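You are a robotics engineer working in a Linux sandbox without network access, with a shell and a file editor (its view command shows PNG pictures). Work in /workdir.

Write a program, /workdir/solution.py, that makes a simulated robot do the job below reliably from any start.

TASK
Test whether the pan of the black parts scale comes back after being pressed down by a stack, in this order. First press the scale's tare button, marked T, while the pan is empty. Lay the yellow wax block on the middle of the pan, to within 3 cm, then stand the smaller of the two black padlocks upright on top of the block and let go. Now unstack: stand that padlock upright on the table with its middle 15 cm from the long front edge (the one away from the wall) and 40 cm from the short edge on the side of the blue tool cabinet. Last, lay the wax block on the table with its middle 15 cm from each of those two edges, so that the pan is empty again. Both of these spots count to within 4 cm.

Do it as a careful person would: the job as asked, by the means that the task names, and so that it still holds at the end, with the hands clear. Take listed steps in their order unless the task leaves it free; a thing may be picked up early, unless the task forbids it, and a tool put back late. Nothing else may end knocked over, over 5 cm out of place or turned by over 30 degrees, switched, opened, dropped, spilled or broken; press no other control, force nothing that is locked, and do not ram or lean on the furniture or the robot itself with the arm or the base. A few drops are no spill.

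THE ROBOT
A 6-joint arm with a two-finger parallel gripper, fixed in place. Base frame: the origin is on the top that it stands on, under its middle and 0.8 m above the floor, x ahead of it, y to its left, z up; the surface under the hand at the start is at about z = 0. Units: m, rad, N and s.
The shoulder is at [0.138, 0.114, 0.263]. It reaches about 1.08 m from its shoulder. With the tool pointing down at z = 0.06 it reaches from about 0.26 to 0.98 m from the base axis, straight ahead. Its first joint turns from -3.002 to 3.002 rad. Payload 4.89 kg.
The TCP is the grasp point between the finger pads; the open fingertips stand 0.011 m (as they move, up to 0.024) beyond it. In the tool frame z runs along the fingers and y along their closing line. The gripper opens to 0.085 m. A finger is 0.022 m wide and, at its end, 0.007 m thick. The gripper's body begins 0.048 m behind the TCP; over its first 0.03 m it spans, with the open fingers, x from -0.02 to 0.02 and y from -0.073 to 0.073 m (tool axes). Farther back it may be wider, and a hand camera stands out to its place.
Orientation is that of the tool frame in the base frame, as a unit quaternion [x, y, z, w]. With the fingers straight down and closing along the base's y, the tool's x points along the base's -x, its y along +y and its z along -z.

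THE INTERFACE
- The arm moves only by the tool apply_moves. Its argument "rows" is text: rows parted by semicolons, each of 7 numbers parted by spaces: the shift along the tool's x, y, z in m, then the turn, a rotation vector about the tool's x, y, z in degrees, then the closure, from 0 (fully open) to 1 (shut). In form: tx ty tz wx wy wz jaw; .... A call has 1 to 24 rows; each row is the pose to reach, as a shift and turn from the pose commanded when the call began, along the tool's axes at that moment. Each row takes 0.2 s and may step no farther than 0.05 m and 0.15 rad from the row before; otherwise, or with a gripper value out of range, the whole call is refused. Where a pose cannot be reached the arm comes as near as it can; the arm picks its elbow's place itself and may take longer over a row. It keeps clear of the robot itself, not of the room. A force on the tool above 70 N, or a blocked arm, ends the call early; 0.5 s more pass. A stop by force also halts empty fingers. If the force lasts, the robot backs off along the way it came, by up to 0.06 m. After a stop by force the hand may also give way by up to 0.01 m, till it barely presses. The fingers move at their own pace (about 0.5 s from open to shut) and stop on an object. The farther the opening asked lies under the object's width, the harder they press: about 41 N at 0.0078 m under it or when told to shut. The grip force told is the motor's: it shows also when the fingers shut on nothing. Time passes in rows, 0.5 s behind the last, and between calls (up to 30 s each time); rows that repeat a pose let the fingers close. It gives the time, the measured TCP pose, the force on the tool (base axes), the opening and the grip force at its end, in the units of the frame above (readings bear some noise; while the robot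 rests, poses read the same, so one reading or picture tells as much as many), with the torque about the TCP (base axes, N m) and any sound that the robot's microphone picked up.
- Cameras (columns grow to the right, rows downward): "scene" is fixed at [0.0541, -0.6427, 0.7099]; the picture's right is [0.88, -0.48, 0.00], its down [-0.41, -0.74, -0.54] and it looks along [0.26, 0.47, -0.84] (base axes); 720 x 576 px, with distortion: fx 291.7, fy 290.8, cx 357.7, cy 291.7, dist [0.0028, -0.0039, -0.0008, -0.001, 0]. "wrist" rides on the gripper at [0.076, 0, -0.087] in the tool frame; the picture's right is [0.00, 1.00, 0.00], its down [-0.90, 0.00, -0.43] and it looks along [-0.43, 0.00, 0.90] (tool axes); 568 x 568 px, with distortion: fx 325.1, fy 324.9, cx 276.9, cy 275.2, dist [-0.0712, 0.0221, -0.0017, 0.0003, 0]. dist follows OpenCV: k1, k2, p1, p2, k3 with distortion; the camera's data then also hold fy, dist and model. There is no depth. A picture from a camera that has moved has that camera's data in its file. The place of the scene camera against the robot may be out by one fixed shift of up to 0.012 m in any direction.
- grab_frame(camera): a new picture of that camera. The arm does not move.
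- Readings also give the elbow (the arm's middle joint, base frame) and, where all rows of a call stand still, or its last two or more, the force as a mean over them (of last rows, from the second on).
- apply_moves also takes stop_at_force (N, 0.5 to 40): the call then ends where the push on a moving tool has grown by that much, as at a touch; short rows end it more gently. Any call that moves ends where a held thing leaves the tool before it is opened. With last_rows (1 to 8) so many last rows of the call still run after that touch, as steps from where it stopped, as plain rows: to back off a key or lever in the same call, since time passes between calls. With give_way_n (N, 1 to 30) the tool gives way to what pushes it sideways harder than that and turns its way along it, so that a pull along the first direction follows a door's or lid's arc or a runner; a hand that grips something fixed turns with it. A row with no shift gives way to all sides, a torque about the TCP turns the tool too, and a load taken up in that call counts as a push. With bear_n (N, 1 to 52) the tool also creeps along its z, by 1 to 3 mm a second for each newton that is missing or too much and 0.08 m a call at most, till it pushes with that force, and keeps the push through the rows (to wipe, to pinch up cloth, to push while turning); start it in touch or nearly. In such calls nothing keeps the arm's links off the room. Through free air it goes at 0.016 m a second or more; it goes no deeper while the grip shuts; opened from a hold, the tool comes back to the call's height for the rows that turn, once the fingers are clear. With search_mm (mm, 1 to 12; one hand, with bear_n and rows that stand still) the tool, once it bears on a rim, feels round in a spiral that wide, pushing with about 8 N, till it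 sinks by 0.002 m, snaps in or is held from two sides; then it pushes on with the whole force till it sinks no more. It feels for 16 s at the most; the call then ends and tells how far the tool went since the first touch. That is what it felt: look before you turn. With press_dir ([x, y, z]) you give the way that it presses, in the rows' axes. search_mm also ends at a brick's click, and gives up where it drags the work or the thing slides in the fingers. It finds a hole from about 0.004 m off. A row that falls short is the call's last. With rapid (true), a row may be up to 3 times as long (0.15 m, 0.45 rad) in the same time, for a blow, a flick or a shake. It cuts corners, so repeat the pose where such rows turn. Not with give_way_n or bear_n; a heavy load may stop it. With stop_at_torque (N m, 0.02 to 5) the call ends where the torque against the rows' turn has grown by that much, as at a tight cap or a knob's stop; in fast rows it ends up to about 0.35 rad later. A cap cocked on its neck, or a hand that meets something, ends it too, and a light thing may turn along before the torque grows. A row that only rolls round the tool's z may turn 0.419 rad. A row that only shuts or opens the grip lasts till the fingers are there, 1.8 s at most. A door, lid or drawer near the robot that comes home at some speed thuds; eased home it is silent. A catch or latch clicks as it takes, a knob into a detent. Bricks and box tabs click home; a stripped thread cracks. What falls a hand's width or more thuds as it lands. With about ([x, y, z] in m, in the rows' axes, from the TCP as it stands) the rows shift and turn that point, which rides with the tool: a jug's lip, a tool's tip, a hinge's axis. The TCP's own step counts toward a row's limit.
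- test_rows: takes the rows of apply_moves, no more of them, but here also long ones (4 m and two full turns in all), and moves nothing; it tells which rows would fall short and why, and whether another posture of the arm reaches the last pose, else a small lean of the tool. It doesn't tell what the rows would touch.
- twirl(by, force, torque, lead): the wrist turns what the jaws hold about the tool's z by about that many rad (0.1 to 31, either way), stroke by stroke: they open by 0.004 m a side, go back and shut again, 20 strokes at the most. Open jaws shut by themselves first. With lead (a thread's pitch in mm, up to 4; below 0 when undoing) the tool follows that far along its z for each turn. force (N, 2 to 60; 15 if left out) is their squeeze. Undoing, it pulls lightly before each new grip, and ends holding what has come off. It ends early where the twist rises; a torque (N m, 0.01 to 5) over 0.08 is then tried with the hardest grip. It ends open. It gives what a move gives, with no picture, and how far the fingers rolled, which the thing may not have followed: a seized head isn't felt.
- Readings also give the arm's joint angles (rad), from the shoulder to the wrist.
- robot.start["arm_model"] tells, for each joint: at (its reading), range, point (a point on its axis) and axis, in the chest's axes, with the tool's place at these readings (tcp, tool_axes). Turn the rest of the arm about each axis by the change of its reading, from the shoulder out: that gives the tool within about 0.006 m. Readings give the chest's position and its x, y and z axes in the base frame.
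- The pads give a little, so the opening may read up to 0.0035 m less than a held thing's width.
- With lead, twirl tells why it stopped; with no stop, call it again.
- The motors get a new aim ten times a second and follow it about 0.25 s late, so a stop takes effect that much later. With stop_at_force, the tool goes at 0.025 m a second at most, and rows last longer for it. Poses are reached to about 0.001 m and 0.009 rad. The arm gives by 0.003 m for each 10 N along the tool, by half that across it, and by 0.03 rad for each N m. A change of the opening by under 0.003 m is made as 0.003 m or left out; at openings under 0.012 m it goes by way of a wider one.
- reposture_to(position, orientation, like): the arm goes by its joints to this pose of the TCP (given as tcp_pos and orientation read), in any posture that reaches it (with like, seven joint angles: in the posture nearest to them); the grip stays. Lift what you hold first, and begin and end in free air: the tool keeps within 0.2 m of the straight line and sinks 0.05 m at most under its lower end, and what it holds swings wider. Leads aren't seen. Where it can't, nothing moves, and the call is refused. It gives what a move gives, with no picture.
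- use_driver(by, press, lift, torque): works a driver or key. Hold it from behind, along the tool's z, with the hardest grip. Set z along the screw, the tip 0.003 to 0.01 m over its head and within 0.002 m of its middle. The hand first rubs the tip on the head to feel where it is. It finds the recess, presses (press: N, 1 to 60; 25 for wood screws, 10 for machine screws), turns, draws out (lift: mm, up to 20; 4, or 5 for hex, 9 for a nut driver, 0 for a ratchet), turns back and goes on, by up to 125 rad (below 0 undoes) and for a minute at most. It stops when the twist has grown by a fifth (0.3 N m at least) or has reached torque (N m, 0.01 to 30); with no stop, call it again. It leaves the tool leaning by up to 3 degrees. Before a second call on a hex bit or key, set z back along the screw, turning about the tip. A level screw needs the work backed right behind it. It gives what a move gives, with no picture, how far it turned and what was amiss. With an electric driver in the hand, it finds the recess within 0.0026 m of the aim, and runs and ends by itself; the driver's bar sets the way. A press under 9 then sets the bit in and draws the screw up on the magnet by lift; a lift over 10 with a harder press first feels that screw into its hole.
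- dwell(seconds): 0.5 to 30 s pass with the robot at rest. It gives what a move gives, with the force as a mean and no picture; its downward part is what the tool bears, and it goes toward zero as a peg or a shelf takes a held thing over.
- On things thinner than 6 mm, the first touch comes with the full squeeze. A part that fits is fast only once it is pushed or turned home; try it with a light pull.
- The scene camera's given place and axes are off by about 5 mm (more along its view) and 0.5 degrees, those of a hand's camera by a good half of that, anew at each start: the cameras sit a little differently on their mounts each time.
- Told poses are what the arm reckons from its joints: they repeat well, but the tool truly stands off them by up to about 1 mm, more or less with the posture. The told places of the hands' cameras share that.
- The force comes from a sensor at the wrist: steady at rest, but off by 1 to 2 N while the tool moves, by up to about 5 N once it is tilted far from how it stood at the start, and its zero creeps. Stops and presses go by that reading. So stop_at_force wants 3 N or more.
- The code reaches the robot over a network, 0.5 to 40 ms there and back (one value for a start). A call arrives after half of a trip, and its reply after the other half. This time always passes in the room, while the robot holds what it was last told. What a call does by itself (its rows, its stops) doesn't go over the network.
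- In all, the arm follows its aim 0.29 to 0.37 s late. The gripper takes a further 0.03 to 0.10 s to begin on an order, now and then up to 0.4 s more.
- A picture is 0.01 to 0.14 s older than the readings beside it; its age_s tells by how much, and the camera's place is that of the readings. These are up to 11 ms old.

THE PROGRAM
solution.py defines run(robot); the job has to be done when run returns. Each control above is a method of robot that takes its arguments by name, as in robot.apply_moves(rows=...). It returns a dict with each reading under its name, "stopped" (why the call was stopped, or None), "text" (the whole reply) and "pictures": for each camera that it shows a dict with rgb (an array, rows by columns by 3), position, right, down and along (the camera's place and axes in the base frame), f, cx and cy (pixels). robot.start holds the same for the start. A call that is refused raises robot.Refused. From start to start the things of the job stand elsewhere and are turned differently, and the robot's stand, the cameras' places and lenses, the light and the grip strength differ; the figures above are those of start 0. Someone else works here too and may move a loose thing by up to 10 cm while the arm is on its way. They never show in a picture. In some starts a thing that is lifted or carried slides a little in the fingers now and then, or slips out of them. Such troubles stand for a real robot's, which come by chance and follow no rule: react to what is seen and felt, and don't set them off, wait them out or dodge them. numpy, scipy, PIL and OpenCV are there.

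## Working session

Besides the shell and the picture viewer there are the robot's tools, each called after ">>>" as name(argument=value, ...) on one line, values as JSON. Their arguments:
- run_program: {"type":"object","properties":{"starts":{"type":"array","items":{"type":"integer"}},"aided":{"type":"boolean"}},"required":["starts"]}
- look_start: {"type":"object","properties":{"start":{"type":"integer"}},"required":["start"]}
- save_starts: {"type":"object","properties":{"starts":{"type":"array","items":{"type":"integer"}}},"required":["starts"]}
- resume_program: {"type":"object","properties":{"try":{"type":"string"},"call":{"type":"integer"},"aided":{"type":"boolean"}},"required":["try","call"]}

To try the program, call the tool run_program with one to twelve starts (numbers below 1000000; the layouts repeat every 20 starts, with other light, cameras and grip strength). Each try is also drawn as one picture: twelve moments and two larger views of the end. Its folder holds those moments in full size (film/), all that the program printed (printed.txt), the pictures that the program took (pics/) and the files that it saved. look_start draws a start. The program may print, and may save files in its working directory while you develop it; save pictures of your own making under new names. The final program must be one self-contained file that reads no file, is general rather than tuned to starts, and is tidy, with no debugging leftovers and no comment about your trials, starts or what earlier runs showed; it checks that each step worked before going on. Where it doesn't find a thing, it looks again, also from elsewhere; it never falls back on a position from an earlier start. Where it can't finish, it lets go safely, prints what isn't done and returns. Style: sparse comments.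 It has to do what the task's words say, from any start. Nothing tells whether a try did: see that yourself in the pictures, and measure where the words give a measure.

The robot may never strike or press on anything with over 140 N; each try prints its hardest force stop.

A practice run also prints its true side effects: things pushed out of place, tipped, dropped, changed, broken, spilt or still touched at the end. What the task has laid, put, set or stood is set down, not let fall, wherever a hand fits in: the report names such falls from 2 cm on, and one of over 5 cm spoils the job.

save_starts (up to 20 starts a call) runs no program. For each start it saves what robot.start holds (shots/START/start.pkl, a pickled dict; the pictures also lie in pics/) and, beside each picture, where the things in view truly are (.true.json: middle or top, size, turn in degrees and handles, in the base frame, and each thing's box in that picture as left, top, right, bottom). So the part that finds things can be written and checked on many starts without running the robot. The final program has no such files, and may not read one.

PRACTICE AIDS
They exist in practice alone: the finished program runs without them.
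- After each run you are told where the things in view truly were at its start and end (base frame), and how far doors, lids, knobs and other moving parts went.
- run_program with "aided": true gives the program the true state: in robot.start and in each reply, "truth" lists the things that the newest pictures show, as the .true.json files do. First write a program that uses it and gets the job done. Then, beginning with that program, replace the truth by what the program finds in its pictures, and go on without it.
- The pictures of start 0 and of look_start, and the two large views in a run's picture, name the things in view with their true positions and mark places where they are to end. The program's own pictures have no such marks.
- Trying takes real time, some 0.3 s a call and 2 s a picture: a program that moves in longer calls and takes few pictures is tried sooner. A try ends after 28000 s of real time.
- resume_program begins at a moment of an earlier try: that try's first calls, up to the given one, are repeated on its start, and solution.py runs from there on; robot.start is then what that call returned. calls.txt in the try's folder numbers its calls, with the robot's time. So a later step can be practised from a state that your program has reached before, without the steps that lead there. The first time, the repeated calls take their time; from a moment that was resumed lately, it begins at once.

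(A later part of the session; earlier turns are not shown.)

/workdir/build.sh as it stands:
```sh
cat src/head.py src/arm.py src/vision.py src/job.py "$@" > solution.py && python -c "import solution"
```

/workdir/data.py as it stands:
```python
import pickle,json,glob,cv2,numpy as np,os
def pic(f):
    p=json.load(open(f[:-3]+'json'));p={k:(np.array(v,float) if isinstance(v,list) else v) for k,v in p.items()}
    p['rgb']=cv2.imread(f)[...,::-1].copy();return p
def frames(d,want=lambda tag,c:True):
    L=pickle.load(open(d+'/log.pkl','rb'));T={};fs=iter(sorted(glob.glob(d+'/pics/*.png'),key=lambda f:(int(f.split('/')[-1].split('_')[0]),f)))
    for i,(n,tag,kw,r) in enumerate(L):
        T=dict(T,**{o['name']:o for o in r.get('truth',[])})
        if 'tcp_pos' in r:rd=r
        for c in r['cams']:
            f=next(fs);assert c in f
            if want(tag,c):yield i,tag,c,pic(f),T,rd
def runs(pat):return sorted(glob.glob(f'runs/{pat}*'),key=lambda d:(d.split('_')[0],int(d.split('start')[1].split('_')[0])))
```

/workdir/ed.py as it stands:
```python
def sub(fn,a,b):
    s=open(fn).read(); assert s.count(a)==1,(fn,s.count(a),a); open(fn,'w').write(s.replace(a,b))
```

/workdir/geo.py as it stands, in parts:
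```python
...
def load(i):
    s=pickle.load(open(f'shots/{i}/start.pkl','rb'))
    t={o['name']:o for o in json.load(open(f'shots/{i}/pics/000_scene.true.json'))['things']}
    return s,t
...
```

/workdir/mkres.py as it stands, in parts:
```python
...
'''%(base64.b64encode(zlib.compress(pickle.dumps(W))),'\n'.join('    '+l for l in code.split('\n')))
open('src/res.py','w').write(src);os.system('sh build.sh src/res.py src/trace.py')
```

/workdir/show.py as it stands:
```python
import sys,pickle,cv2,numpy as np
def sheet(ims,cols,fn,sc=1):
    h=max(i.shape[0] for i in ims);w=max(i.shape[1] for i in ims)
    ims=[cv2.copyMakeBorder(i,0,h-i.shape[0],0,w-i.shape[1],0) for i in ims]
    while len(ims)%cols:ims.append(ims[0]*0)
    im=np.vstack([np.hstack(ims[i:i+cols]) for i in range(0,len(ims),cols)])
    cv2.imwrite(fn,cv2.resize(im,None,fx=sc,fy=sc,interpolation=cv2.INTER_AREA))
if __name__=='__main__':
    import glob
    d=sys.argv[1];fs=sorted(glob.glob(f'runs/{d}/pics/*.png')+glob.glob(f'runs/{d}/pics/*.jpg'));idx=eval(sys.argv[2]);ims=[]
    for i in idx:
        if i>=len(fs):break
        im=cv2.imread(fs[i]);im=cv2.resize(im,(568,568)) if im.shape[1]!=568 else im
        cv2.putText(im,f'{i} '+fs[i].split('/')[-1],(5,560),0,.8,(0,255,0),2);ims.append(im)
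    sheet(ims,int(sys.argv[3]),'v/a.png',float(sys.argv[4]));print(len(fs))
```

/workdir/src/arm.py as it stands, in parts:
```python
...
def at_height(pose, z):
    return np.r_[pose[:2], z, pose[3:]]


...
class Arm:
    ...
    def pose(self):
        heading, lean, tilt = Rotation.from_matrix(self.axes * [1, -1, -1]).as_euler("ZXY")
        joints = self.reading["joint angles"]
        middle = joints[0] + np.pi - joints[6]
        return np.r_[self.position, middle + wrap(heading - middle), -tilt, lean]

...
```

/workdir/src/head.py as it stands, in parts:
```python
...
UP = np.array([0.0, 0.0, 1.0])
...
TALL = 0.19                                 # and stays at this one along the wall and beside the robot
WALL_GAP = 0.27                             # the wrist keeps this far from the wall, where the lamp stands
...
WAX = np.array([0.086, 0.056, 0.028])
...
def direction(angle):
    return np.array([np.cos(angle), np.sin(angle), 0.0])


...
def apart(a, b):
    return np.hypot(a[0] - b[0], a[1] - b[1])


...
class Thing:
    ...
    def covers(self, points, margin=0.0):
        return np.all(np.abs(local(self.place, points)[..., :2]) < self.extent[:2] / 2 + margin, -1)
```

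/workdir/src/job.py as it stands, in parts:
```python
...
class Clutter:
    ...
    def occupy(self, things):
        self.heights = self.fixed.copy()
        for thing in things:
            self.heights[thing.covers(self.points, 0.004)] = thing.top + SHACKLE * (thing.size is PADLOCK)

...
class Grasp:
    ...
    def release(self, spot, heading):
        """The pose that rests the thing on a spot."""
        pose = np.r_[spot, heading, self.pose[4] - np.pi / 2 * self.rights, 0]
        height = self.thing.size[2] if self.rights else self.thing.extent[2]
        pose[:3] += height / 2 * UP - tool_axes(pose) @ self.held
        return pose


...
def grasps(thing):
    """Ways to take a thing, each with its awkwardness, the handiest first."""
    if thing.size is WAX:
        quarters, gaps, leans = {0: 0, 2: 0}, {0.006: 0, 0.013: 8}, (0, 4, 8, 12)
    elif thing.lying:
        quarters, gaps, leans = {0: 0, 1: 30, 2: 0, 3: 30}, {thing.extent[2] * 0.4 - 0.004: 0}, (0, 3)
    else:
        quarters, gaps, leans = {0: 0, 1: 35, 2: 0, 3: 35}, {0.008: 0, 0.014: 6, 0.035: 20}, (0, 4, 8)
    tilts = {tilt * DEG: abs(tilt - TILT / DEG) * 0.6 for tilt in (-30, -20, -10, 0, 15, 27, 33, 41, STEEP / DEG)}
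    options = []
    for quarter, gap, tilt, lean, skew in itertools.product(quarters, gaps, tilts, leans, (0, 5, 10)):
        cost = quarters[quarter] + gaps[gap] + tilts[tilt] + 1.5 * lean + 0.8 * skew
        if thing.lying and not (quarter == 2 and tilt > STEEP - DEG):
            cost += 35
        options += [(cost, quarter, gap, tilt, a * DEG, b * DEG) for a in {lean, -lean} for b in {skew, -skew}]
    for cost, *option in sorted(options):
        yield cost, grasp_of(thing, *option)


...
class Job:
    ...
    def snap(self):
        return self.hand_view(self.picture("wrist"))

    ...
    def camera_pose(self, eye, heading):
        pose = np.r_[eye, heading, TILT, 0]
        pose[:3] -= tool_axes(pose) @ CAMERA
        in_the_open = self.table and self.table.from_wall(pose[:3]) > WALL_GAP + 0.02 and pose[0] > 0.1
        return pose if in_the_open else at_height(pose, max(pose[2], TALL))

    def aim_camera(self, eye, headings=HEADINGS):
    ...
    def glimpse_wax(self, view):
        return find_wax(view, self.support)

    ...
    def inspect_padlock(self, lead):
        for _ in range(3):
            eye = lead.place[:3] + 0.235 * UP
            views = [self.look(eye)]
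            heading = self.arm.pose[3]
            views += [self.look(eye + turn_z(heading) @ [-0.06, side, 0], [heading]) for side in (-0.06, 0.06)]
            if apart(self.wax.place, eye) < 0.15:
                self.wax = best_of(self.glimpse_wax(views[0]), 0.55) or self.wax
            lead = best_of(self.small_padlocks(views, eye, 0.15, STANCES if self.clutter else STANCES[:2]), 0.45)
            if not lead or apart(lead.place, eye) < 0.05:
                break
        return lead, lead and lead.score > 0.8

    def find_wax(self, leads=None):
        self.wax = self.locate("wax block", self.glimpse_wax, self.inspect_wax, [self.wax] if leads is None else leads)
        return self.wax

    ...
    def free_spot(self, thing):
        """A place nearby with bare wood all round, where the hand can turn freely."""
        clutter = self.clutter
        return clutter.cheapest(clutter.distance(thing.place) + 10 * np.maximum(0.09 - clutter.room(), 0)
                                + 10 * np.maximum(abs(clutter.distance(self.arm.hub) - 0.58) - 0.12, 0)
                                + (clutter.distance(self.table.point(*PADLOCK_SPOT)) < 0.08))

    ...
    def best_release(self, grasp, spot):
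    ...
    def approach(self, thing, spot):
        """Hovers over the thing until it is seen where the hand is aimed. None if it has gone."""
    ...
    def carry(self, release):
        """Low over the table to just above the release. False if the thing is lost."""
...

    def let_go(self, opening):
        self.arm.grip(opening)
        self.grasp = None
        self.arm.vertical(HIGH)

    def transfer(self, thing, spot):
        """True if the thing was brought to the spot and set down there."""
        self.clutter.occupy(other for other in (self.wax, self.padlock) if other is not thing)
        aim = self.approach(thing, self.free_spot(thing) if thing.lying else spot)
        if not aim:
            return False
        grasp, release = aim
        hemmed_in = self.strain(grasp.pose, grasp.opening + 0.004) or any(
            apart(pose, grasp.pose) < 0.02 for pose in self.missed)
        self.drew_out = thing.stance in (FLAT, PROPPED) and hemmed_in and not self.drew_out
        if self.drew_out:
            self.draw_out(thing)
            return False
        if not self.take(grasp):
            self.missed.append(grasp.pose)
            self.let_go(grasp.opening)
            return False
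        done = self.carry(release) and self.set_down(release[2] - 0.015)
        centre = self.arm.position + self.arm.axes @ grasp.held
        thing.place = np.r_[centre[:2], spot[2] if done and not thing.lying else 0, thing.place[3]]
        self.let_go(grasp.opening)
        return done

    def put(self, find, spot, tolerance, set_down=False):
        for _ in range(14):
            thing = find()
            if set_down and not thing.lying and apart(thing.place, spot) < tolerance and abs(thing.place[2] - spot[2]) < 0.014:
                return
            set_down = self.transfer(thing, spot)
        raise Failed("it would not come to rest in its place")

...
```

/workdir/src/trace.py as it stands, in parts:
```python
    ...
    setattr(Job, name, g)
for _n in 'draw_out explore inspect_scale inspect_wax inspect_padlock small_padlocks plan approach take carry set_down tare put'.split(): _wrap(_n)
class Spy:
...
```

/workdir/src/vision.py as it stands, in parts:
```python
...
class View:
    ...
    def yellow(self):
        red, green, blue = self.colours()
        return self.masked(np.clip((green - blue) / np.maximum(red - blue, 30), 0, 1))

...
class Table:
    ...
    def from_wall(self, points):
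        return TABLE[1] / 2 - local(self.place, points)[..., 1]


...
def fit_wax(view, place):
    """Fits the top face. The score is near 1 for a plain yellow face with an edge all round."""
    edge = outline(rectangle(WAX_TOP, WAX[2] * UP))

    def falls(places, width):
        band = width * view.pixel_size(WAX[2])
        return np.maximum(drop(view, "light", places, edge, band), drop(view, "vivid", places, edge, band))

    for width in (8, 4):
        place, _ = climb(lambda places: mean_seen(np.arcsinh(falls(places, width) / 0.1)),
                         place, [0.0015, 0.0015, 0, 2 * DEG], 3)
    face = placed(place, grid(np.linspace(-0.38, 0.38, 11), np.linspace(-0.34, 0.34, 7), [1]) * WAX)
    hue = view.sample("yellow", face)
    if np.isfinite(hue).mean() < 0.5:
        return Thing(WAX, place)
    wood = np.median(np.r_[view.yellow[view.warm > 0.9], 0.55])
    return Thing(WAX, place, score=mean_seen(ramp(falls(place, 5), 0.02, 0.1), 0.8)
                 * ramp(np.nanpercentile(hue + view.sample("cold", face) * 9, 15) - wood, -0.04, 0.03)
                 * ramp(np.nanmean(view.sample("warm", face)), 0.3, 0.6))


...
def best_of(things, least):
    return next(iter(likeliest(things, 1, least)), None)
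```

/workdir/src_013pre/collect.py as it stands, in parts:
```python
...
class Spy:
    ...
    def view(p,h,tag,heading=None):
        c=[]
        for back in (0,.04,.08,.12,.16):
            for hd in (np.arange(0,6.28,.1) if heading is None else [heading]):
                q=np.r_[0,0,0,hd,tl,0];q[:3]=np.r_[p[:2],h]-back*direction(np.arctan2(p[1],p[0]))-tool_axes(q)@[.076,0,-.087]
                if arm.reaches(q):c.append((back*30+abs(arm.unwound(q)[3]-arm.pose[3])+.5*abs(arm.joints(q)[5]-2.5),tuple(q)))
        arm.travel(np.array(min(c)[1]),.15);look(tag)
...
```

>>> run_program(starts=[27,12,69,14], aided=true)

```text
start 27: the program ran to its end; ended at 205 s after 122 calls; force stops 0; side effects: none; picture: runs/014_start27/film.png
truly, at the start (base frame, m): parts scale tare button middle [0.954, -0.481, 0.019], slid to -0.0 (shut 0.0, open 0.002); wax block middle [0.632, -0.563, 0.014], turned -1.0 degrees; parts scale pan top [0.989, -0.369, 0.018], turned -45.0 degrees; small padlock middle [0.444, 0.045, 0.017], turned -170.0 degrees; wooden table top top [0.442, 0.018, 0.0], turned -45.0 degrees; small padlock shackle middle [0.444, 0.045, 0.044], slid to 0.0001 (shut 0.0, open 0.008); seventeen millimetre spanner middle [0.434, 0.162, 0.003], turned -64.0 degrees; nineteen millimetre spanner middle [0.525, 0.189, 0.004], turned -95.0 degrees; big padlock shackle middle [0.634, -0.121, 0.052], slid to 0.0001 (shut 0.0, open 0.011); twenty-two millimetre spanner middle [0.266, 0.0, 0.004], turned -43.0 degrees; big padlock middle [0.635, -0.122, 0.019], turned -37.0 degrees; twenty-four millimetre spanner middle [0.467, -0.19, 0.005], turned 136.0 degrees; small padlock key middle [0.368, 0.324, 0.001], turned 25.0 degrees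; big padlock key middle [0.312, 0.339, 0.001], turned 65.0 degrees
truly, at the end (base frame, m): parts scale tare button middle [0.954, -0.481, 0.019], slid to -0.0 (shut 0.0, open 0.002); wax block middle [0.938, -0.396, 0.032], turned 1.0 degrees; parts scale pan top [0.989, -0.369, 0.018], turned -45.0 degrees; small padlock middle [0.444, 0.045, 0.017], turned -170.0 degrees; wooden table top top [0.442, 0.018, 0.0], turned -45.0 degrees; parts scale middle [0.976, -0.381, 0.009], turned -45.0 degrees; wing nut middle [0.739, -0.428, 0.018], turned -45.0 degrees; nut middle [0.813, -0.264, 0.018], turned -45.0 degrees; steel parts dish middle [0.806, -0.24, 0.021], turned -45.0 degrees; small lock nut middle [0.679, -0.367, 0.012], turned -45.0 degrees; washer middle [0.784, -0.243, 0.015], turned -45.0 degrees; bolt middle [0.818, -0.22, 0.023], turned -35.0 degrees; bench lamp switch middle [1.107, -0.24, 0.022], slid to -0.0 (shut 0.0, open 0.002); large lock nut middle [0.619, -0.307, 0.013], turned -45.0 degrees; bench lamp middle [1.09, -0.156, 0.228], turned -135.0 degrees; big padlock shackle middle [0.634, -0.121, 0.052], slid to 0.0001 (shut 0.0, open 0.011)
truly, parts that move: parts scale tare button slides from 0 (shut) to 2 (open) mm: -0 at the start, -0 to 1 on the way, -0 at the end; small padlock shackle slides from 0 (shut) to 8 (open) mm: 0.1 at the start, 0.1 to 0.1 on the way, 0.1 at the end; big padlock shackle slides from 0 (shut) to 11 (open) mm: 0.1 at the start, 0.1 to 0.1 on the way, 0.1 at the end; blue padlock shackle slides from 0 (shut) to 9 (open) mm: 0.1 at the start, 0.1 to 0.1 on the way, 0.1 at the end; wooden box lid turns from 0 (shut) to 105 (open) degrees: -0 at the start, -0 to -0 on the way, -0 at the end; hasp turns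 from 0 (shut) to 175 (open) degrees: 0 at the start, 0 to 0 on the way, 0 at the end; green padlock shackle slides from 0 (shut) to 8 (open) mm: 0.1 at the start, 0.1 to 0.1 on the way, 0.1 at the end; bench lamp switch slides from 0 (shut) to 2 (open) mm: -0 at the start, -0 to -0 on the way, -0 at the end
found [443.  43.] 1.12
lead [195. 560.] 0.0 -> (array([460., 407.]), 0.72) False
lead [181. 461.] 0.0 -> (array([458., 404.]), 0.68) False
lead [-74. 461.] 0.0 -> None None
lead [1114. -231.] 0.0 -> None None

start 12: the program ran to its end; ended at 151 s after 88 calls; force stops 0; side effects: none; picture: runs/014_start12/film.png
truly, at the start (base frame, m): wax block middle [0.816, -0.532, 0.014], turned -125.0 degrees; parts scale pan top [0.989, -0.369, 0.018], turned -45.0 degrees; small padlock middle [0.444, 0.045, 0.017], turned -170.0 degrees; wooden table top top [0.442, 0.018, 0.0], turned -45.0 degrees; large lock nut middle [0.619, -0.307, 0.013], turned -45.0 degrees; twenty-four millimetre spanner middle [0.467, -0.19, 0.005], turned 136.0 degrees; big padlock shackle middle [0.634, -0.121, 0.052], slid to 0.0001 (shut 0.0, open 0.011); big padlock middle [0.635, -0.122, 0.019], turned -37.0 degrees; small lock nut middle [0.679, -0.367, 0.012], turned -45.0 degrees; washer middle [0.784, -0.243, 0.015], turned -45.0 degrees; steel parts dish middle [0.806, -0.24, 0.021], turned -45.0 degrees; bolt middle [0.818, -0.22, 0.023], turned -35.0 degrees; nut middle [0.813, -0.264, 0.018], turned -45.0 degrees; small padlock shackle middle [0.444, 0.045, 0.044], slid to 0.0001 (shut 0.0, open 0.008); twenty-two millimetre spanner middle [0.266, 0.0, 0.004], turned -43.0 degrees
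truly, at the end (base frame, m): parts scale tare button middle [0.954, -0.481, 0.019], slid to -0.0 (shut 0.0, open 0.002); wax block middle [0.991, -0.371, 0.032], turned -171.0 degrees; parts scale pan top [0.989, -0.369, 0.018], turned -45.0 degrees; small padlock middle [0.444, 0.045, 0.017], turned -170.0 degrees; wooden table top top [0.442, 0.018, 0.0], turned -45.0 degrees; parts scale middle [0.976, -0.381, 0.009], turned -45.0 degrees; steel parts dish middle [0.806, -0.24, 0.021], turned -45.0 degrees; bolt middle [0.818, -0.22, 0.023], turned -35.0 degrees; bench lamp switch middle [1.107, -0.24, 0.022], slid to -0.0 (shut 0.0, open 0.002); bench lamp middle [1.09, -0.156, 0.228], turned -135.0 degrees; big padlock shackle middle [0.634, -0.121, 0.052], slid to 0.0001 (shut 0.0, open 0.011); big padlock middle [0.635, -0.122, 0.019], turned -37.0 degrees
truly, parts that move: big padlock shackle slides from 0 (shut) to 11 (open) mm: 0.1 at the start, 0.1 to 0.1 on the way, 0.1 at the end; small padlock shackle slides from 0 (shut) to 8 (open) mm: 0.1 at the start, 0.1 to 0.1 on the way, 0.1 at the end; blue padlock shackle slides from 0 (shut) to 9 (open) mm: 0.1 at the start, 0.1 to 0.1 on the way, 0.1 at the end; hasp turns from 0 (shut) to 175 (open) degrees: 0 at the start, 0 to 0 on the way, 0 at the end; green padlock shackle slides from 0 (shut) to 8 (open) mm: 0.1 at the start, 0.1 to 0.1 on the way, 0.1 at the end; parts scale tare button slides from 0 (shut) to 2 (open) mm: -0 at the start, -0 to 1.1 on the way, -0 at the end; bench lamp switch slides from 0 (shut) to 2 (open) mm: -0 at the start, -0 to -0 on the way, -0 at the end; wooden box lid turns from 0 (shut) to 105 (open) degrees: -0 at the start, -0 to -0 on the way, -0 at the end
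found [446.  44.] 1.16
lead [197. 560.] 0.0 -> (array([211., 572.]), 0.7) False
lead [183. 461.] 0.0 -> None None
lead [-72. 461.] 0.0 -> None None
lead [1116. -233.] 0.0 -> None None

start 69: the program ran to its end; ended at 156 s after 93 calls; force stops 0; side effects: none; picture: runs/014_start69/film.png
truly, at the start (base frame, m): parts scale tare button middle [0.883, -0.41, 0.019], slid to -0.0 (shut 0.0, open 0.002); wax block middle [0.654, -0.483, 0.014], turned -62.0 degrees; parts scale pan top [0.918, -0.298, 0.018], turned -45.0 degrees; small padlock middle [0.373, 0.116, 0.017], turned -170.0 degrees; wooden table top top [0.371, 0.089, 0.0], turned -45.0 degrees; small lock nut middle [0.608, -0.297, 0.012], turned -45.0 degrees; wing nut middle [0.668, -0.357, 0.018], turned -45.0 degrees; large lock nut middle [0.548, -0.237, 0.013], turned -45.0 degrees
truly, at the end (base frame, m): parts scale tare button middle [0.883, -0.41, 0.019], slid to -0.0 (shut 0.0, open 0.002); wax block middle [0.919, -0.299, 0.032], turned -60.0 degrees; parts scale pan top [0.918, -0.298, 0.018], turned -45.0 degrees; small padlock middle [0.373, 0.116, 0.017], turned -170.0 degrees; wooden table top top [0.371, 0.089, 0.0], turned -45.0 degrees; parts scale middle [0.905, -0.311, 0.009], turned -45.0 degrees; wing nut middle [0.668, -0.357, 0.018], turned -45.0 degrees; nut middle [0.743, -0.193, 0.018], turned -45.0 degrees; steel parts dish middle [0.735, -0.169, 0.021], turned -45.0 degrees; washer middle [0.713, -0.172, 0.015], turned -45.0 degrees; bolt middle [0.747, -0.15, 0.023], turned -35.0 degrees; small lock nut middle [0.608, -0.297, 0.012], turned -45.0 degrees; large lock nut middle [0.548, -0.237, 0.013], turned -45.0 degrees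; bench lamp middle [1.019, -0.083, 0.228], turned -135.0 degrees; big padlock shackle middle [0.563, -0.05, 0.052], slid to 0.0001 (shut 0.0, open 0.011); big padlock middle [0.564, -0.051, 0.019], turned -37.0 degrees
truly, parts that move: parts scale tare button slides from 0 (shut) to 2 (open) mm: -0 at the start, -0 to 1.3 on the way, -0 at the end; big padlock shackle slides from 0 (shut) to 11 (open) mm: 0.1 at the start, 0.1 to 0.1 on the way, 0.1 at the end; small padlock shackle slides from 0 (shut) to 8 (open) mm: 0.1 at the start, 0.1 to 0.1 on the way, 0.1 at the end; blue padlock shackle slides from 0 (shut) to 9 (open) mm: 0.1 at the start, 0.1 to 0.1 on the way, 0.1 at the end; bench lamp switch slides from 0 (shut) to 2 (open) mm: -0 at the start, -0 to -0 on the way, -0 at the end; hasp turns from 0 (shut) to 175 (open) degrees: 0 at the start, 0 to 0 on the way, 0 at the end; green padlock shackle slides from 0 (shut) to 8 (open) mm: 0.1 at the start, 0.1 to 0.1 on the way, 0.1 at the end; wooden box lid turns from 0 (shut) to 105 (open) degrees: -0 at the start, -0 to -0 on the way, -0 at the end
found [373. 114.] 1.11
lead [126. 632.] 0.0 -> (array([137., 643.]), 0.68) False
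lead [112. 533.] 0.0 -> (array([264., 547.]), 0.69) False
lead [-143.  533.] 0.0 -> None None
lead [1045. -160.] 0.0 -> None None

start 14: the program ran to its end; ended at 169 s after 99 calls; force stops 0; side effects: none; picture: runs/014_start14/film.png
truly, at the start (base frame, m): parts scale tare button middle [0.919, -0.446, 0.019], slid to -0.0 (shut 0.0, open 0.002); wax block middle [0.703, -0.541, 0.014], turned -55.0 degrees; parts scale pan top [0.953, -0.333, 0.018], turned -45.0 degrees; small padlock middle [0.408, 0.081, 0.017], turned -170.0 degrees; wooden table top top [0.407, 0.053, 0.0], turned -45.0 degrees; small padlock shackle middle [0.409, 0.081, 0.044], slid to 0.0001 (shut 0.0, open 0.008); nineteen millimetre spanner middle [0.489, 0.224, 0.004], turned -95.0 degrees; seventeen millimetre spanner middle [0.399, 0.197, 0.003], turned -64.0 degrees; big padlock shackle middle [0.599, -0.086, 0.052], slid to 0.0001 (shut 0.0, open 0.011); big padlock middle [0.599, -0.086, 0.019], turned -37.0 degrees; twenty-two millimetre spanner middle [0.231, 0.035, 0.004], turned -43.0 degrees; twenty-four millimetre spanner middle [0.432, -0.155, 0.005], turned 136.0 degrees; small padlock key middle [0.333, 0.359, 0.001], turned 25.0 degrees
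truly, at the end (base frame, m): parts scale tare button middle [0.919, -0.446, 0.019], slid to -0.0 (shut 0.0, open 0.002); wax block middle [0.954, -0.332, 0.032], turned -58.0 degrees; parts scale pan top [0.953, -0.333, 0.018], turned -45.0 degrees; small padlock middle [0.408, 0.081, 0.017], turned -170.0 degrees; wooden table top top [0.407, 0.053, 0.0], turned -45.0 degrees; parts scale middle [0.941, -0.346, 0.009], turned -45.0 degrees; wing nut middle [0.704, -0.392, 0.018], turned -45.0 degrees; nut middle [0.778, -0.229, 0.018], turned -45.0 degrees; steel parts dish middle [0.771, -0.205, 0.021], turned -45.0 degrees; washer middle [0.748, -0.208, 0.015], turned -45.0 degrees; bolt middle [0.782, -0.185, 0.023], turned -35.0 degrees; small lock nut middle [0.644, -0.332, 0.012], turned -45.0 degrees; large lock nut middle [0.583, -0.272, 0.013], turned -45.0 degrees; bench lamp middle [1.054, -0.12, 0.228], turned -135.0 degrees; big padlock shackle middle [0.599, -0.086, 0.052], slid to 0.0001 (shut 0.0, open 0.011); big padlock middle [0.599, -0.086, 0.019], turned -37.0 degrees
truly, parts that move: parts scale tare button slides from 0 (shut) to 2 (open) mm: -0 at the start, -0 to 0.8 on the way, -0 at the end; small padlock shackle slides from 0 (shut) to 8 (open) mm: 0.1 at the start, 0.1 to 0.1 on the way, 0.1 at the end; big padlock shackle slides from 0 (shut) to 11 (open) mm: 0.1 at the start, 0.1 to 0.1 on the way, 0.1 at the end; blue padlock shackle slides from 0 (shut) to 9 (open) mm: 0.1 at the start, 0.1 to 0.1 on the way, 0.1 at the end; wooden box lid turns from 0 (shut) to 105 (open) degrees: -0 at the start, -0 to -0 on the way, -0 at the end; hasp turns from 0 (shut) to 175 (open) degrees: 0 at the start, 0 to 0 on the way, 0 at the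 end; green padlock shackle slides from 0 (shut) to 8 (open) mm: 0.1 at the start, 0.1 to 0.1 on the way, 0.1 at the end; vice jaw slides from 0 (shut) to 80 (open) mm: -0 at the start, -0 to -0 on the way, -0 at the end
found [409.  80.] 1.11
lead [160. 599.] 0.0 -> (array([175., 605.]), 0.69) False
lead [146. 500.] 0.0 -> (array([168., 599.]), 0.78) False
lead [-109.  499.] 0.0 -> None None
lead [1079. -193.] 0.0 -> None None
```

```bash
cd /workdir && cat > mv.py <<'EOF'
import pickle,numpy as np,sys
from data import runs
from scipy.spatial.transform import Rotation
for d in sum([runs(p) for p in sys.argv[2:]],[]):
    try:L=pickle.load(open(d+'/log.pkl','rb'))
    except Exception: continue
    last={}
    for i,(n,_,kw,r) in enumerate(L):
        for t in r.get('truth') or []:
            c=t.get('centre');k=t.get('name')
            if c is None:continue
            if k in last and np.abs(np.array(c)-last[k][1]).max()>.0015 and (sys.argv[1]=='all' or not k.startswith(('wax','small padlock','parts scale tare'))): print(d[5:],k,last[k],'->',i,c)
            if k not in last or np.abs(np.array(c)-last[k][1]).max()>.0015: last[k]=(i,c)
            else: last[k]=(i,last[k][1])
EOF
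python mv.py all 014; echo; python mv.py other 009 010 012; tail -12 runs/014_start27/trace.txt | cut -c1-170; python - <<'EOF'
import pickle,numpy as np,cv2
from show import sheet
from scipy.spatial.transform import Rotation
for run,a,b in (('27',108,125),('69',58,76)):
    L=pickle.load(open(f'runs/014_start{run}/log.pkl','rb'))
    for i,(n,_,kw,d) in enumerate(L):
        if n=='apply_moves' and a<=i<b: print(run,i,d['t'],d['tcp_pos'],np.round(Rotation.from_matrix(Rotation.from_quat(d['orientation']).as_matrix()*[1,-1,-1]).as_euler('ZXY',degrees=True)),d['force'],str(d['stopped'])[:20],d.get('heard'))
sheet([cv2.imread(f'runs/014_start{s}/{n}.png') for n in('before','after') for s in (27,12,69,14)],4,'v/a.png',.7)
EOF
```

```text
014_start12 wax block (72, [0.816, -0.532, 0.014]) -> 73 [0.819, -0.534, 0.014]
014_start12 wax block (73, [0.819, -0.534, 0.014]) -> 74 [0.991, -0.37, 0.047]
014_start12 wax block (74, [0.991, -0.37, 0.047]) -> 75 [0.991, -0.37, 0.034]
014_start12 wax block (75, [0.991, -0.37, 0.034]) -> 76 [0.991, -0.371, 0.032]
014_start14 wax block (84, [0.703, -0.541, 0.014]) -> 85 [0.954, -0.332, 0.039]
014_start14 wax block (85, [0.954, -0.332, 0.039]) -> 86 [0.954, -0.332, 0.032]
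014_start27 wax block (105, [0.632, -0.563, 0.014]) -> 106 [0.632, -0.566, 0.014]
014_start27 wax block (106, [0.632, -0.566, 0.014]) -> 107 [0.931, -0.395, 0.059]
014_start27 wax block (107, [0.931, -0.395, 0.059]) -> 108 [0.989, -0.37, 0.049]
014_start27 wax block (108, [0.989, -0.37, 0.049]) -> 109 [0.99, -0.371, 0.032]
014_start27 wax block (116, [0.99, -0.371, 0.032]) -> 117 [0.955, -0.388, 0.032]
014_start27 wax block (117, [0.955, -0.388, 0.032]) -> 118 [0.938, -0.396, 0.032]
014_start69 bench lamp (32, [1.019, -0.085, 0.228]) -> 65 [1.019, -0.083, 0.228]
014_start69 bench lamp switch (26, [1.037, -0.169, 0.022]) -> 66 [1.037, -0.167, 0.022]
014_start69 wax block (78, [0.654, -0.483, 0.014]) -> 79 [0.919, -0.298, 0.046]
014_start69 wax block (79, [0.919, -0.298, 0.046]) -> 80 [0.919, -0.299, 0.032]

010_start61 nut (228, [0.813, -0.264, 0.018]) -> 229 [0.81, -0.259, 0.019]
010_start61 steel parts dish (228, [0.806, -0.24, 0.021]) -> 229 [0.803, -0.235, 0.022]
010_start61 washer (228, [0.784, -0.243, 0.015]) -> 229 [0.78, -0.238, 0.016]
010_start61 bolt (228, [0.818, -0.22, 0.023]) -> 229 [0.814, -0.215, 0.023]
 99 p48 t158 inspect_padlock: None -> None
 99 p48 t158 explore: None
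mount [ 0.5 -0.5 -3.2  2.   3.   2.8] corner [ 687 -843    0] wax [ 631 -565    0   -1] 1.00 padlock [443  43   0  12] 1.12 decoys ['[ 634 -123    0  144] 0.96']
101 p49 t165 inspect_wax: [ 631 -565    0    0] 1.00 -> True
101 p49 t165 plan: q0 [ 627 -565   29    0   27    0] -> [ 984 -370   47    0   27    0]
103 p50 t168 approach: q0 [ 627 -565   29    0   27    0] -> [ 984 -370   47    0   27    0]
106 p50 t173 take: True w=0.0533 None
108 p50 t181 carry: True w=0.0533 None
109 p50 t183 set_down: True w=0.0533 row's line, as far along as the tool got
113 p51 t188 inspect_wax: [ 989 -372   18    0] 1.00 -> True
113 p51 t188 put: None
120 p52 t201 tare: None
27 108 180.7 [0.9842, -0.37, 0.0635] [  0.   0. -27.] [1.1, 0.1, -0.4] None None
27 109 182.8 [0.9848, -0.3706, 0.0472] [  0.  -0. -27.] [1.0, 0.4, 1.0] stopped in row 8: th None
27 110 183.9 [0.9838, -0.3702, 0.0469] [  0.  -0. -27.] [1.2, 0.7, 0.7] None None
27 111 185.7 [0.9844, -0.3705, 0.1595] [  0.   0. -27.] [1.0, 0.3, 0.5] None None
27 112 187.6 [0.9605, -0.3703, 0.1862] [  0.   0. -27.] [0.8, 0.5, -0.3] None None
27 114 190.2 [0.8866, -0.4441, 0.1066] [  0.  -0. -27.] [2.0, 0.3, 0.5] None None
27 116 192.0 [0.8866, -0.4441, 0.1064] [  0.  -0. -27.] [1.6, 0.3, 0.7] None None
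27 117 194.9 [0.9505, -0.4827, 0.0798] [ -0.   0. -32.] [1.2, -0.1, 1.3] None None
27 118 197.0 [0.9503, -0.4828, 0.0594] [ -0.   0. -32.] [0.7, 0.6, 0.8] None None
27 119 199.7 [0.9508, -0.4827, 0.0446] [ -0.   0. -32.] [-0.3, 1.8, 3.5] stopped in row 11: t click
27 120 201.4 [0.9503, -0.4828, 0.1581] [ -0.  -0. -32.] [0.8, -0.1, 0.9] None None
27 121 204.5 [0.8864, -0.4436, 0.1065] [  0.   0. -27.] [1.0, 0.2, 2.1] None None
69 58 89.3 [-0.1705, 0.5346, 0.1895] [ -5.   0. -27.] [1.3, -0.6, -0.4] None None
69 60 90.8 [-0.236, 0.4806, 0.1899] [ -5.   0. -27.] [1.1, -0.5, -0.3] None None
69 62 92.4 [-0.2254, 0.6004, 0.1901] [ -5.  -0. -27.] [1.2, -1.0, -0.5] None None
69 64 99.8 [0.4416, 0.1865, 0.188] [-176.   -0.  -27.] [-1.0, 0.2, -0.9] None None
69 65 104.7 [1.0229, -0.1765, 0.1868] [ 35.   0. -27.] [0.9, 0.4, -0.4] None None
69 67 106.2 [0.9798, -0.2468, 0.1906] [ 35.   0. -27.] [1.2, 0.7, 0.0] None None
69 69 107.6 [0.9381, -0.1612, 0.1899] [ 35.  -0. -27.] [1.3, -0.7, 0.3] None None
69 71 113.9 [0.628, -0.4994, 0.1689] [ 35.  -0. -27.] [1.0, -0.2, 0.1] None None
69 73 119.7 [0.6443, -0.4873, 0.1637] [-153.   -0.  -27.] [-0.7, -0.2, -1.2] None None
69 74 123.7 [0.6518, -0.4806, 0.0882] [-62.   0. -27.] [0.0, -0.6, -1.0] None None
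```

View /workdir/v/a.png

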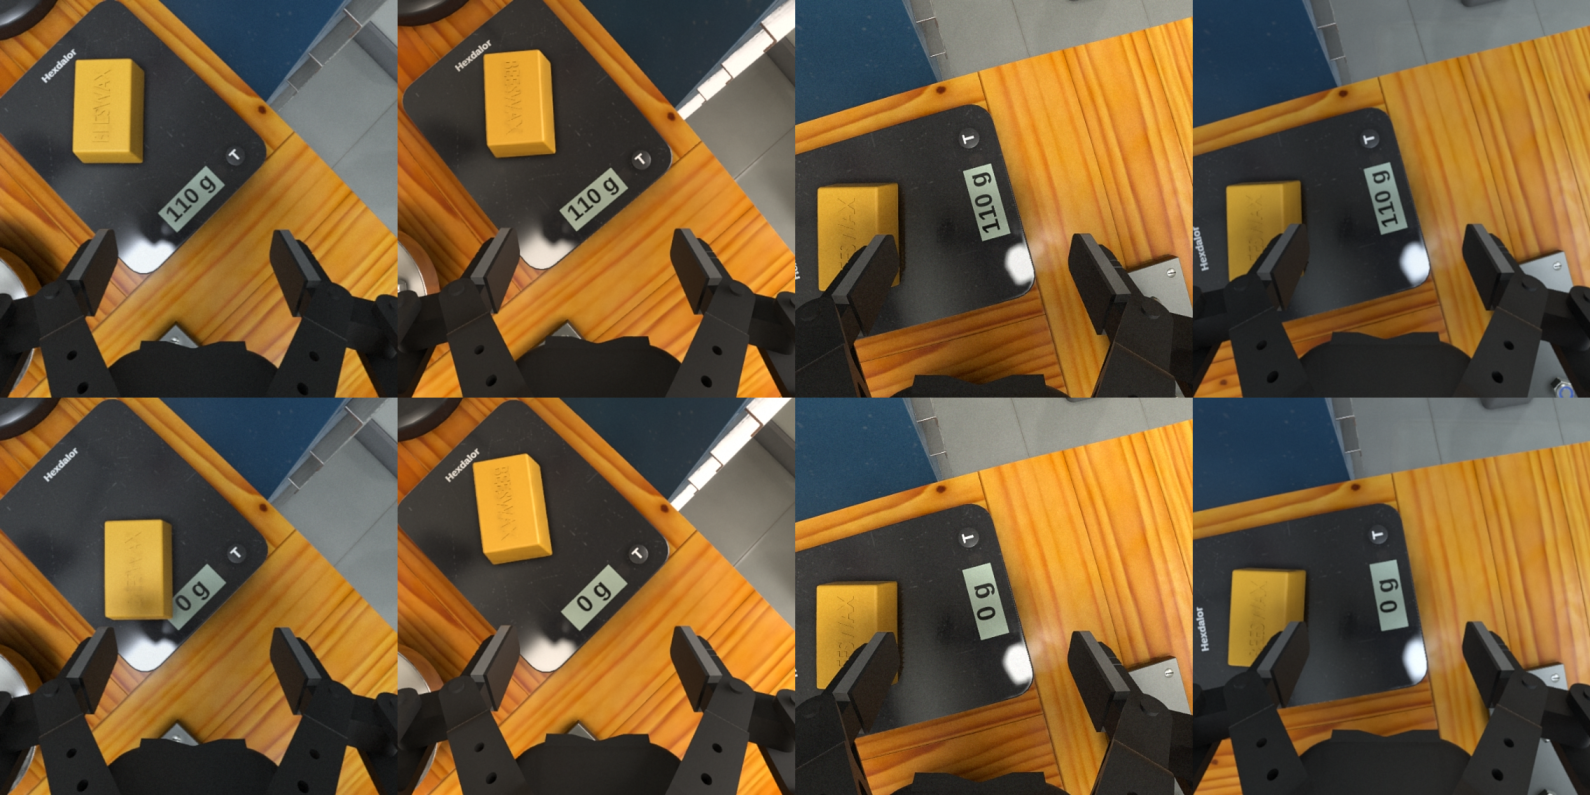

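```bash
cd /workdir && cat > mv2.py <<'EOF'
import pickle,numpy as np,sys
from data import runs
for d in sum([runs(p) for p in sys.argv[1:]],[]):
    try:L=pickle.load(open(d+'/log.pkl','rb'))
    except Exception: continue
    last={}
    for i,(n,_,kw,r) in enumerate(L):
        for t in r.get('truth') or []:
            c=t.get('centre');k=t.get('name')
            if k not in('wax block','small padlock'):continue
            if k in last and np.linalg.norm(np.array(c)-last[k][1])>.012 and abs(c[2]-last[k][1][2])<.002:
                R=[l[3] for l in L[last[k][0]:i+1] if 'tcp_pos' in l[3]]
                if all(x['grip_force']<3 or x['grip_width']<.004 or np.linalg.norm(np.array(x['tcp_pos'])-last[k][1])>.04 for x in R[:1]): print(d[5:],k,last[k],'->',i,c,'tcp',[x['tcp_pos'] for x in R][-2:],R[-1]['grip_width'] if R else '')
            last[k]=(i,c)
EOF
python mv2.py 005 006 007 009 010 012 014 | cut -c1-210 | tail -40
```

```text
007_start20 wax block (28, [0.43, -0.507, 0.124]) -> 29 [0.922, -0.296, 0.124] tcp [[0.9168, -0.2957, 0.1395]] 0.0528
007_start20 small padlock (49, [0.373, 0.116, 0.12]) -> 50 [0.867, -0.193, 0.12] tcp [[0.8597, -0.1946, 0.1397]] 0.0153
007_start24 wax block (82, [0.957, -0.334, 0.032]) -> 83 [0.952, -0.359, 0.032] tcp [[0.9572, -0.3095, 0.075], [0.9576, -0.3099, 0.0774]] 0.0718
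007_start25 wax block (31, [0.415, -0.421, 0.124]) -> 32 [0.957, -0.334, 0.124] tcp [[0.9528, -0.3333, 0.1401]] 0.0529
007_start29 wax block (26, [0.654, -0.483, 0.014]) -> 27 [0.661, -0.564, 0.014] tcp [[0.6563, -0.4869, 0.0289]] 0.0785
007_start29 wax block (48, [0.661, -0.563, 0.125]) -> 49 [0.691, -0.374, 0.124] tcp [[0.694, -0.3773, 0.1392]] 0.0533
007_start29 small padlock (88, [0.374, 0.116, 0.119]) -> 89 [0.864, -0.19, 0.117] tcp [[0.8583, -0.1924, 0.1383]] 0.0151
007_start33 wax block (29, [0.667, -0.529, 0.124]) -> 30 [0.957, -0.333, 0.125] tcp [[0.9531, -0.3321, 0.14]] 0.0528
009_start14 wax block (44, [0.703, -0.541, 0.014]) -> 45 [0.673, -0.499, 0.014] tcp [[0.7032, -0.5399, 0.089]] 0.0852
009_start14 wax block (45, [0.673, -0.499, 0.014]) -> 46 [0.659, -0.479, 0.014] tcp [[0.7032, -0.5399, 0.089]] 0.0852
009_start14 wax block (46, [0.659, -0.479, 0.014]) -> 47 [0.649, -0.466, 0.014] tcp [[0.6906, -0.5175, 0.1679]] 0.0852
010_start61 wax block (87, [0.996, -0.368, 0.032]) -> 88 [0.964, -0.386, 0.032] tcp [[0.9944, -0.3629, 0.0806], [0.9415, -0.3857, 0.1063]] 0.0056
010_start63 wax block (43, [0.705, -0.6, 0.014]) -> 44 [0.716, -0.516, 0.014] tcp [[0.6988, -0.6008, 0.0882], [0.6997, -0.6008, 0.0283]] 0.0813
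010_start69 wax block (219, [0.654, -0.483, 0.014]) -> 220 [0.614, -0.49, 0.014] tcp [[0.6557, -0.4794, 0.0887]] 0.0851
010_start69 wax block (221, [0.611, -0.491, 0.014]) -> 222 [0.575, -0.497, 0.014] tcp [[0.6433, -0.4786, 0.0879]] 0.0851
012_start61 small padlock (289, [0.953, -0.421, 0.026]) -> 290 [0.931, -0.413, 0.026] tcp [[0.9474, -0.4199, 0.0593], [0.9236, -0.4111, 0.0592]] 0.0
012_start78 wax block (527, [0.93, -0.295, 0.032]) -> 528 [0.946, -0.289, 0.032] tcp [[0.8918, -0.3115, 0.0901], [0.8922, -0.3123, 0.0564]] 0.0
012_start78 small padlock (528, [0.878, -0.295, 0.026]) -> 529 [0.868, -0.286, 0.025] tcp [[0.8922, -0.3123, 0.0564], [0.8476, -0.3271, 0.044]] 0.0
014_start27 wax block (116, [0.99, -0.371, 0.032]) -> 117 [0.955, -0.388, 0.032] tcp [[0.8866, -0.4441, 0.1064], [0.9505, -0.4827, 0.0798]] 0.0
014_start27 wax block (117, [0.955, -0.388, 0.032]) -> 118 [0.938, -0.396, 0.032] tcp [[0.9505, -0.4827, 0.0798], [0.9503, -0.4828, 0.0594]] 0.0
```

```bash
cd /workdir && cat > /tmp/p3.py <<'EOF'
from ed import sub
J='src/job.py'
sub(J,'''        in_the_open = self.table and self.table.from_wall(pose[:3]) > WALL_GAP + 0.02 and pose[0] > 0.1
        return pose if in_the_open else at_height(pose, max(pose[2], TALL))
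''','''        gap = self.table.from_wall(pose[:3]) - WALL_GAP if self.table else 0
        if gap < -0.02:
            pose[:3] += (gap + 0.02) * direction(self.table.place[3] + np.pi / 2)
        return pose if gap > 0.02 and pose[0] > 0.1 else at_height(pose, max(pose[2], TALL))
''')
sub(J,'''        done = self.carry(release) and self.set_down(release[2] - 0.015)
        centre = self.arm.position + self.arm.axes @ grasp.held
        thing.place = np.r_[centre[:2], spot[2] if done and not thing.lying else 0, thing.place[3]]
        self.let_go(grasp.opening)
        return done

    def put(self, find, spot, tolerance, set_down=False):
        for _ in range(14):
            thing = find()
            if set_down and not thing.lying and apart(thing.place, spot) < tolerance and abs(thing.place[2] - spot[2]) < 0.014:
                return
            set_down = self.transfer(thing, spot)
''','''        done = self.deliver(release, spot)
        centre = self.arm.position + self.arm.axes @ grasp.held
        thing.place = np.r_[centre[:2], done * max(centre[2] - thing.size[2] / 2, 0), thing.place[3]]
        self.let_go(grasp.opening)
        return done

    def put(self, find, spot, tolerance, set_down=False):
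        """Goes on until the thing is seen resting on the spot. False if the spot has lost its footing."""
        for _ in range(14):
            thing = find()
            there = apart(thing.place, spot) < tolerance and abs(thing.place[2] - spot[2]) < 0.014
            if set_down and there and not thing.lying:
                return True
            if self.in_the_air(spot):
                return False
            set_down = self.transfer(thing, spot)
''')
sub(J,'''    def let_go(self, opening):
''','''    def in_the_air(self, spot):
        """Whether the spot was on top of the block and the block has moved."""
        return spot[2] > WAX[2] and apart(self.wax.place, spot) > 0.011

    def deliver(self, release, spot):
        """Sets the held thing down on the spot, or on the table if the block has gone from under that."""
        if not self.carry(release):
            return False
        if spot[2] > WAX[2]:
            self.wax = best_of(self.glimpse_wax(self.snap()), 0.6) or self.wax
        if self.in_the_air(spot):
            self.clutter.occupy([self.wax])
            spot = self.free_spot(self.wax)
            return self.deliver(self.best_release(self.grasp, spot)[1], spot)
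        return self.set_down(release[2] - spot[2] - 0.015)

    def let_go(self, opening):
''')
sub(J,'''        aim = self.approach(thing, self.free_spot(thing) if thing.lying else spot)
''','''        if thing.lying:
            spot = self.free_spot(thing)
        aim = self.approach(thing, spot)
''')
sub(J,'''"""True if the thing was brought to the spot and set down there."""''','''"""One go at bringing a thing to the spot, or at standing it up first. True if it was set down."""''')
sub(J,'''        for _ in range(3):
            self.put(self.find_wax, pan, 0.016)
            self.put(self.find_padlock, self.wax.place[:3] + WAX[2] * UP, 0.018)
            self.wax = best_of(self.glimpse_wax(self.snap()), 0.6) or self.find_wax()
            if apart(self.wax.place, pan) < 0.025:
                return
            self.put(self.find_padlock, self.free_spot(self.padlock), 0.04)
''','''        for _ in range(4):
            self.put(self.find_wax, pan, 0.016)
            if self.put(self.find_padlock, self.wax.place[:3] + WAX[2] * UP, 0.018):
                self.wax = best_of(self.glimpse_wax(self.snap()), 0.6) or self.find_wax()
                if apart(self.wax.place, pan) < 0.025:
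                    return
            if self.scale.covers(self.padlock.centre, 0.03):
                self.put(self.find_padlock, self.free_spot(self.padlock), 0.04)
''')
sub('src/vision.py','''    wood = np.median(np.r_[view.yellow[view.warm > 0.9], 0.55])
''','')
sub('src/vision.py',"15) - wood, -0.04","15) - view.wood_hue, -0.04")
sub('src/trace.py',"'draw_out explore","'glimpse_wax deliver draw_out explore")
EOF
PYTHONPATH=. python /tmp/p3.py && cat > src/exp4.py <<'EOF'


_put, XS = Job.put, dict(n=0)
def put(self, find, spot, *a, **k):
    if find.__name__ == 'find_wax' and spot[2] > 0.01 and XS['n'] < 2:
        XS['n'] += 1
        rng = np.random.default_rng(int(self.robot.start['pictures']['wrist']['rgb'].sum()) + XS['n'])
        while True:
            off = rng.uniform(0.018, 0.06) * direction(rng.uniform(0, 6.28))
            if self.scale.covers(spot + off, -0.035) and apart(spot + off, (0, 0)) < 1.07: break
        _put(self, find, spot + off, *a, **k)
        TR.append('SHIFTED %s' % np.round(off * 1000))
        self.wax.place[:2] = spot[:2]
        return True
    return _put(self, find, spot, *a, **k)
Job.put = put
EOF
sh build.sh src/exp4.py src/trace.py; python - <<'EOF'
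import re,collections
s=''.join(open(f'/workdir/src/{n}.py').read() for n in('head','arm','vision','job'))
names=re.findall(r'def (\w+)',s)+re.findall(r'\b([A-Z_]{3,})\b',s)
print([n for n in set(names) if len(re.findall(r'\b'+n+r'\b',s))<2])
print([(i,len(l)) for i,l in enumerate(s.split('\n'),1) if len(l)>120])
EOF
```

```text
['TCP', 'BORDER_REPLICATE', 'MORPH_ELLIPSE', 'WARP_INVERSE_MAP', 'INTER_NEAREST', 'MORPH_TOPHAT', 'MORPH_CLOSE', 'INTER_AREA']
[(311, 121), (642, 122), (1147, 124), (1343, 122)]
```

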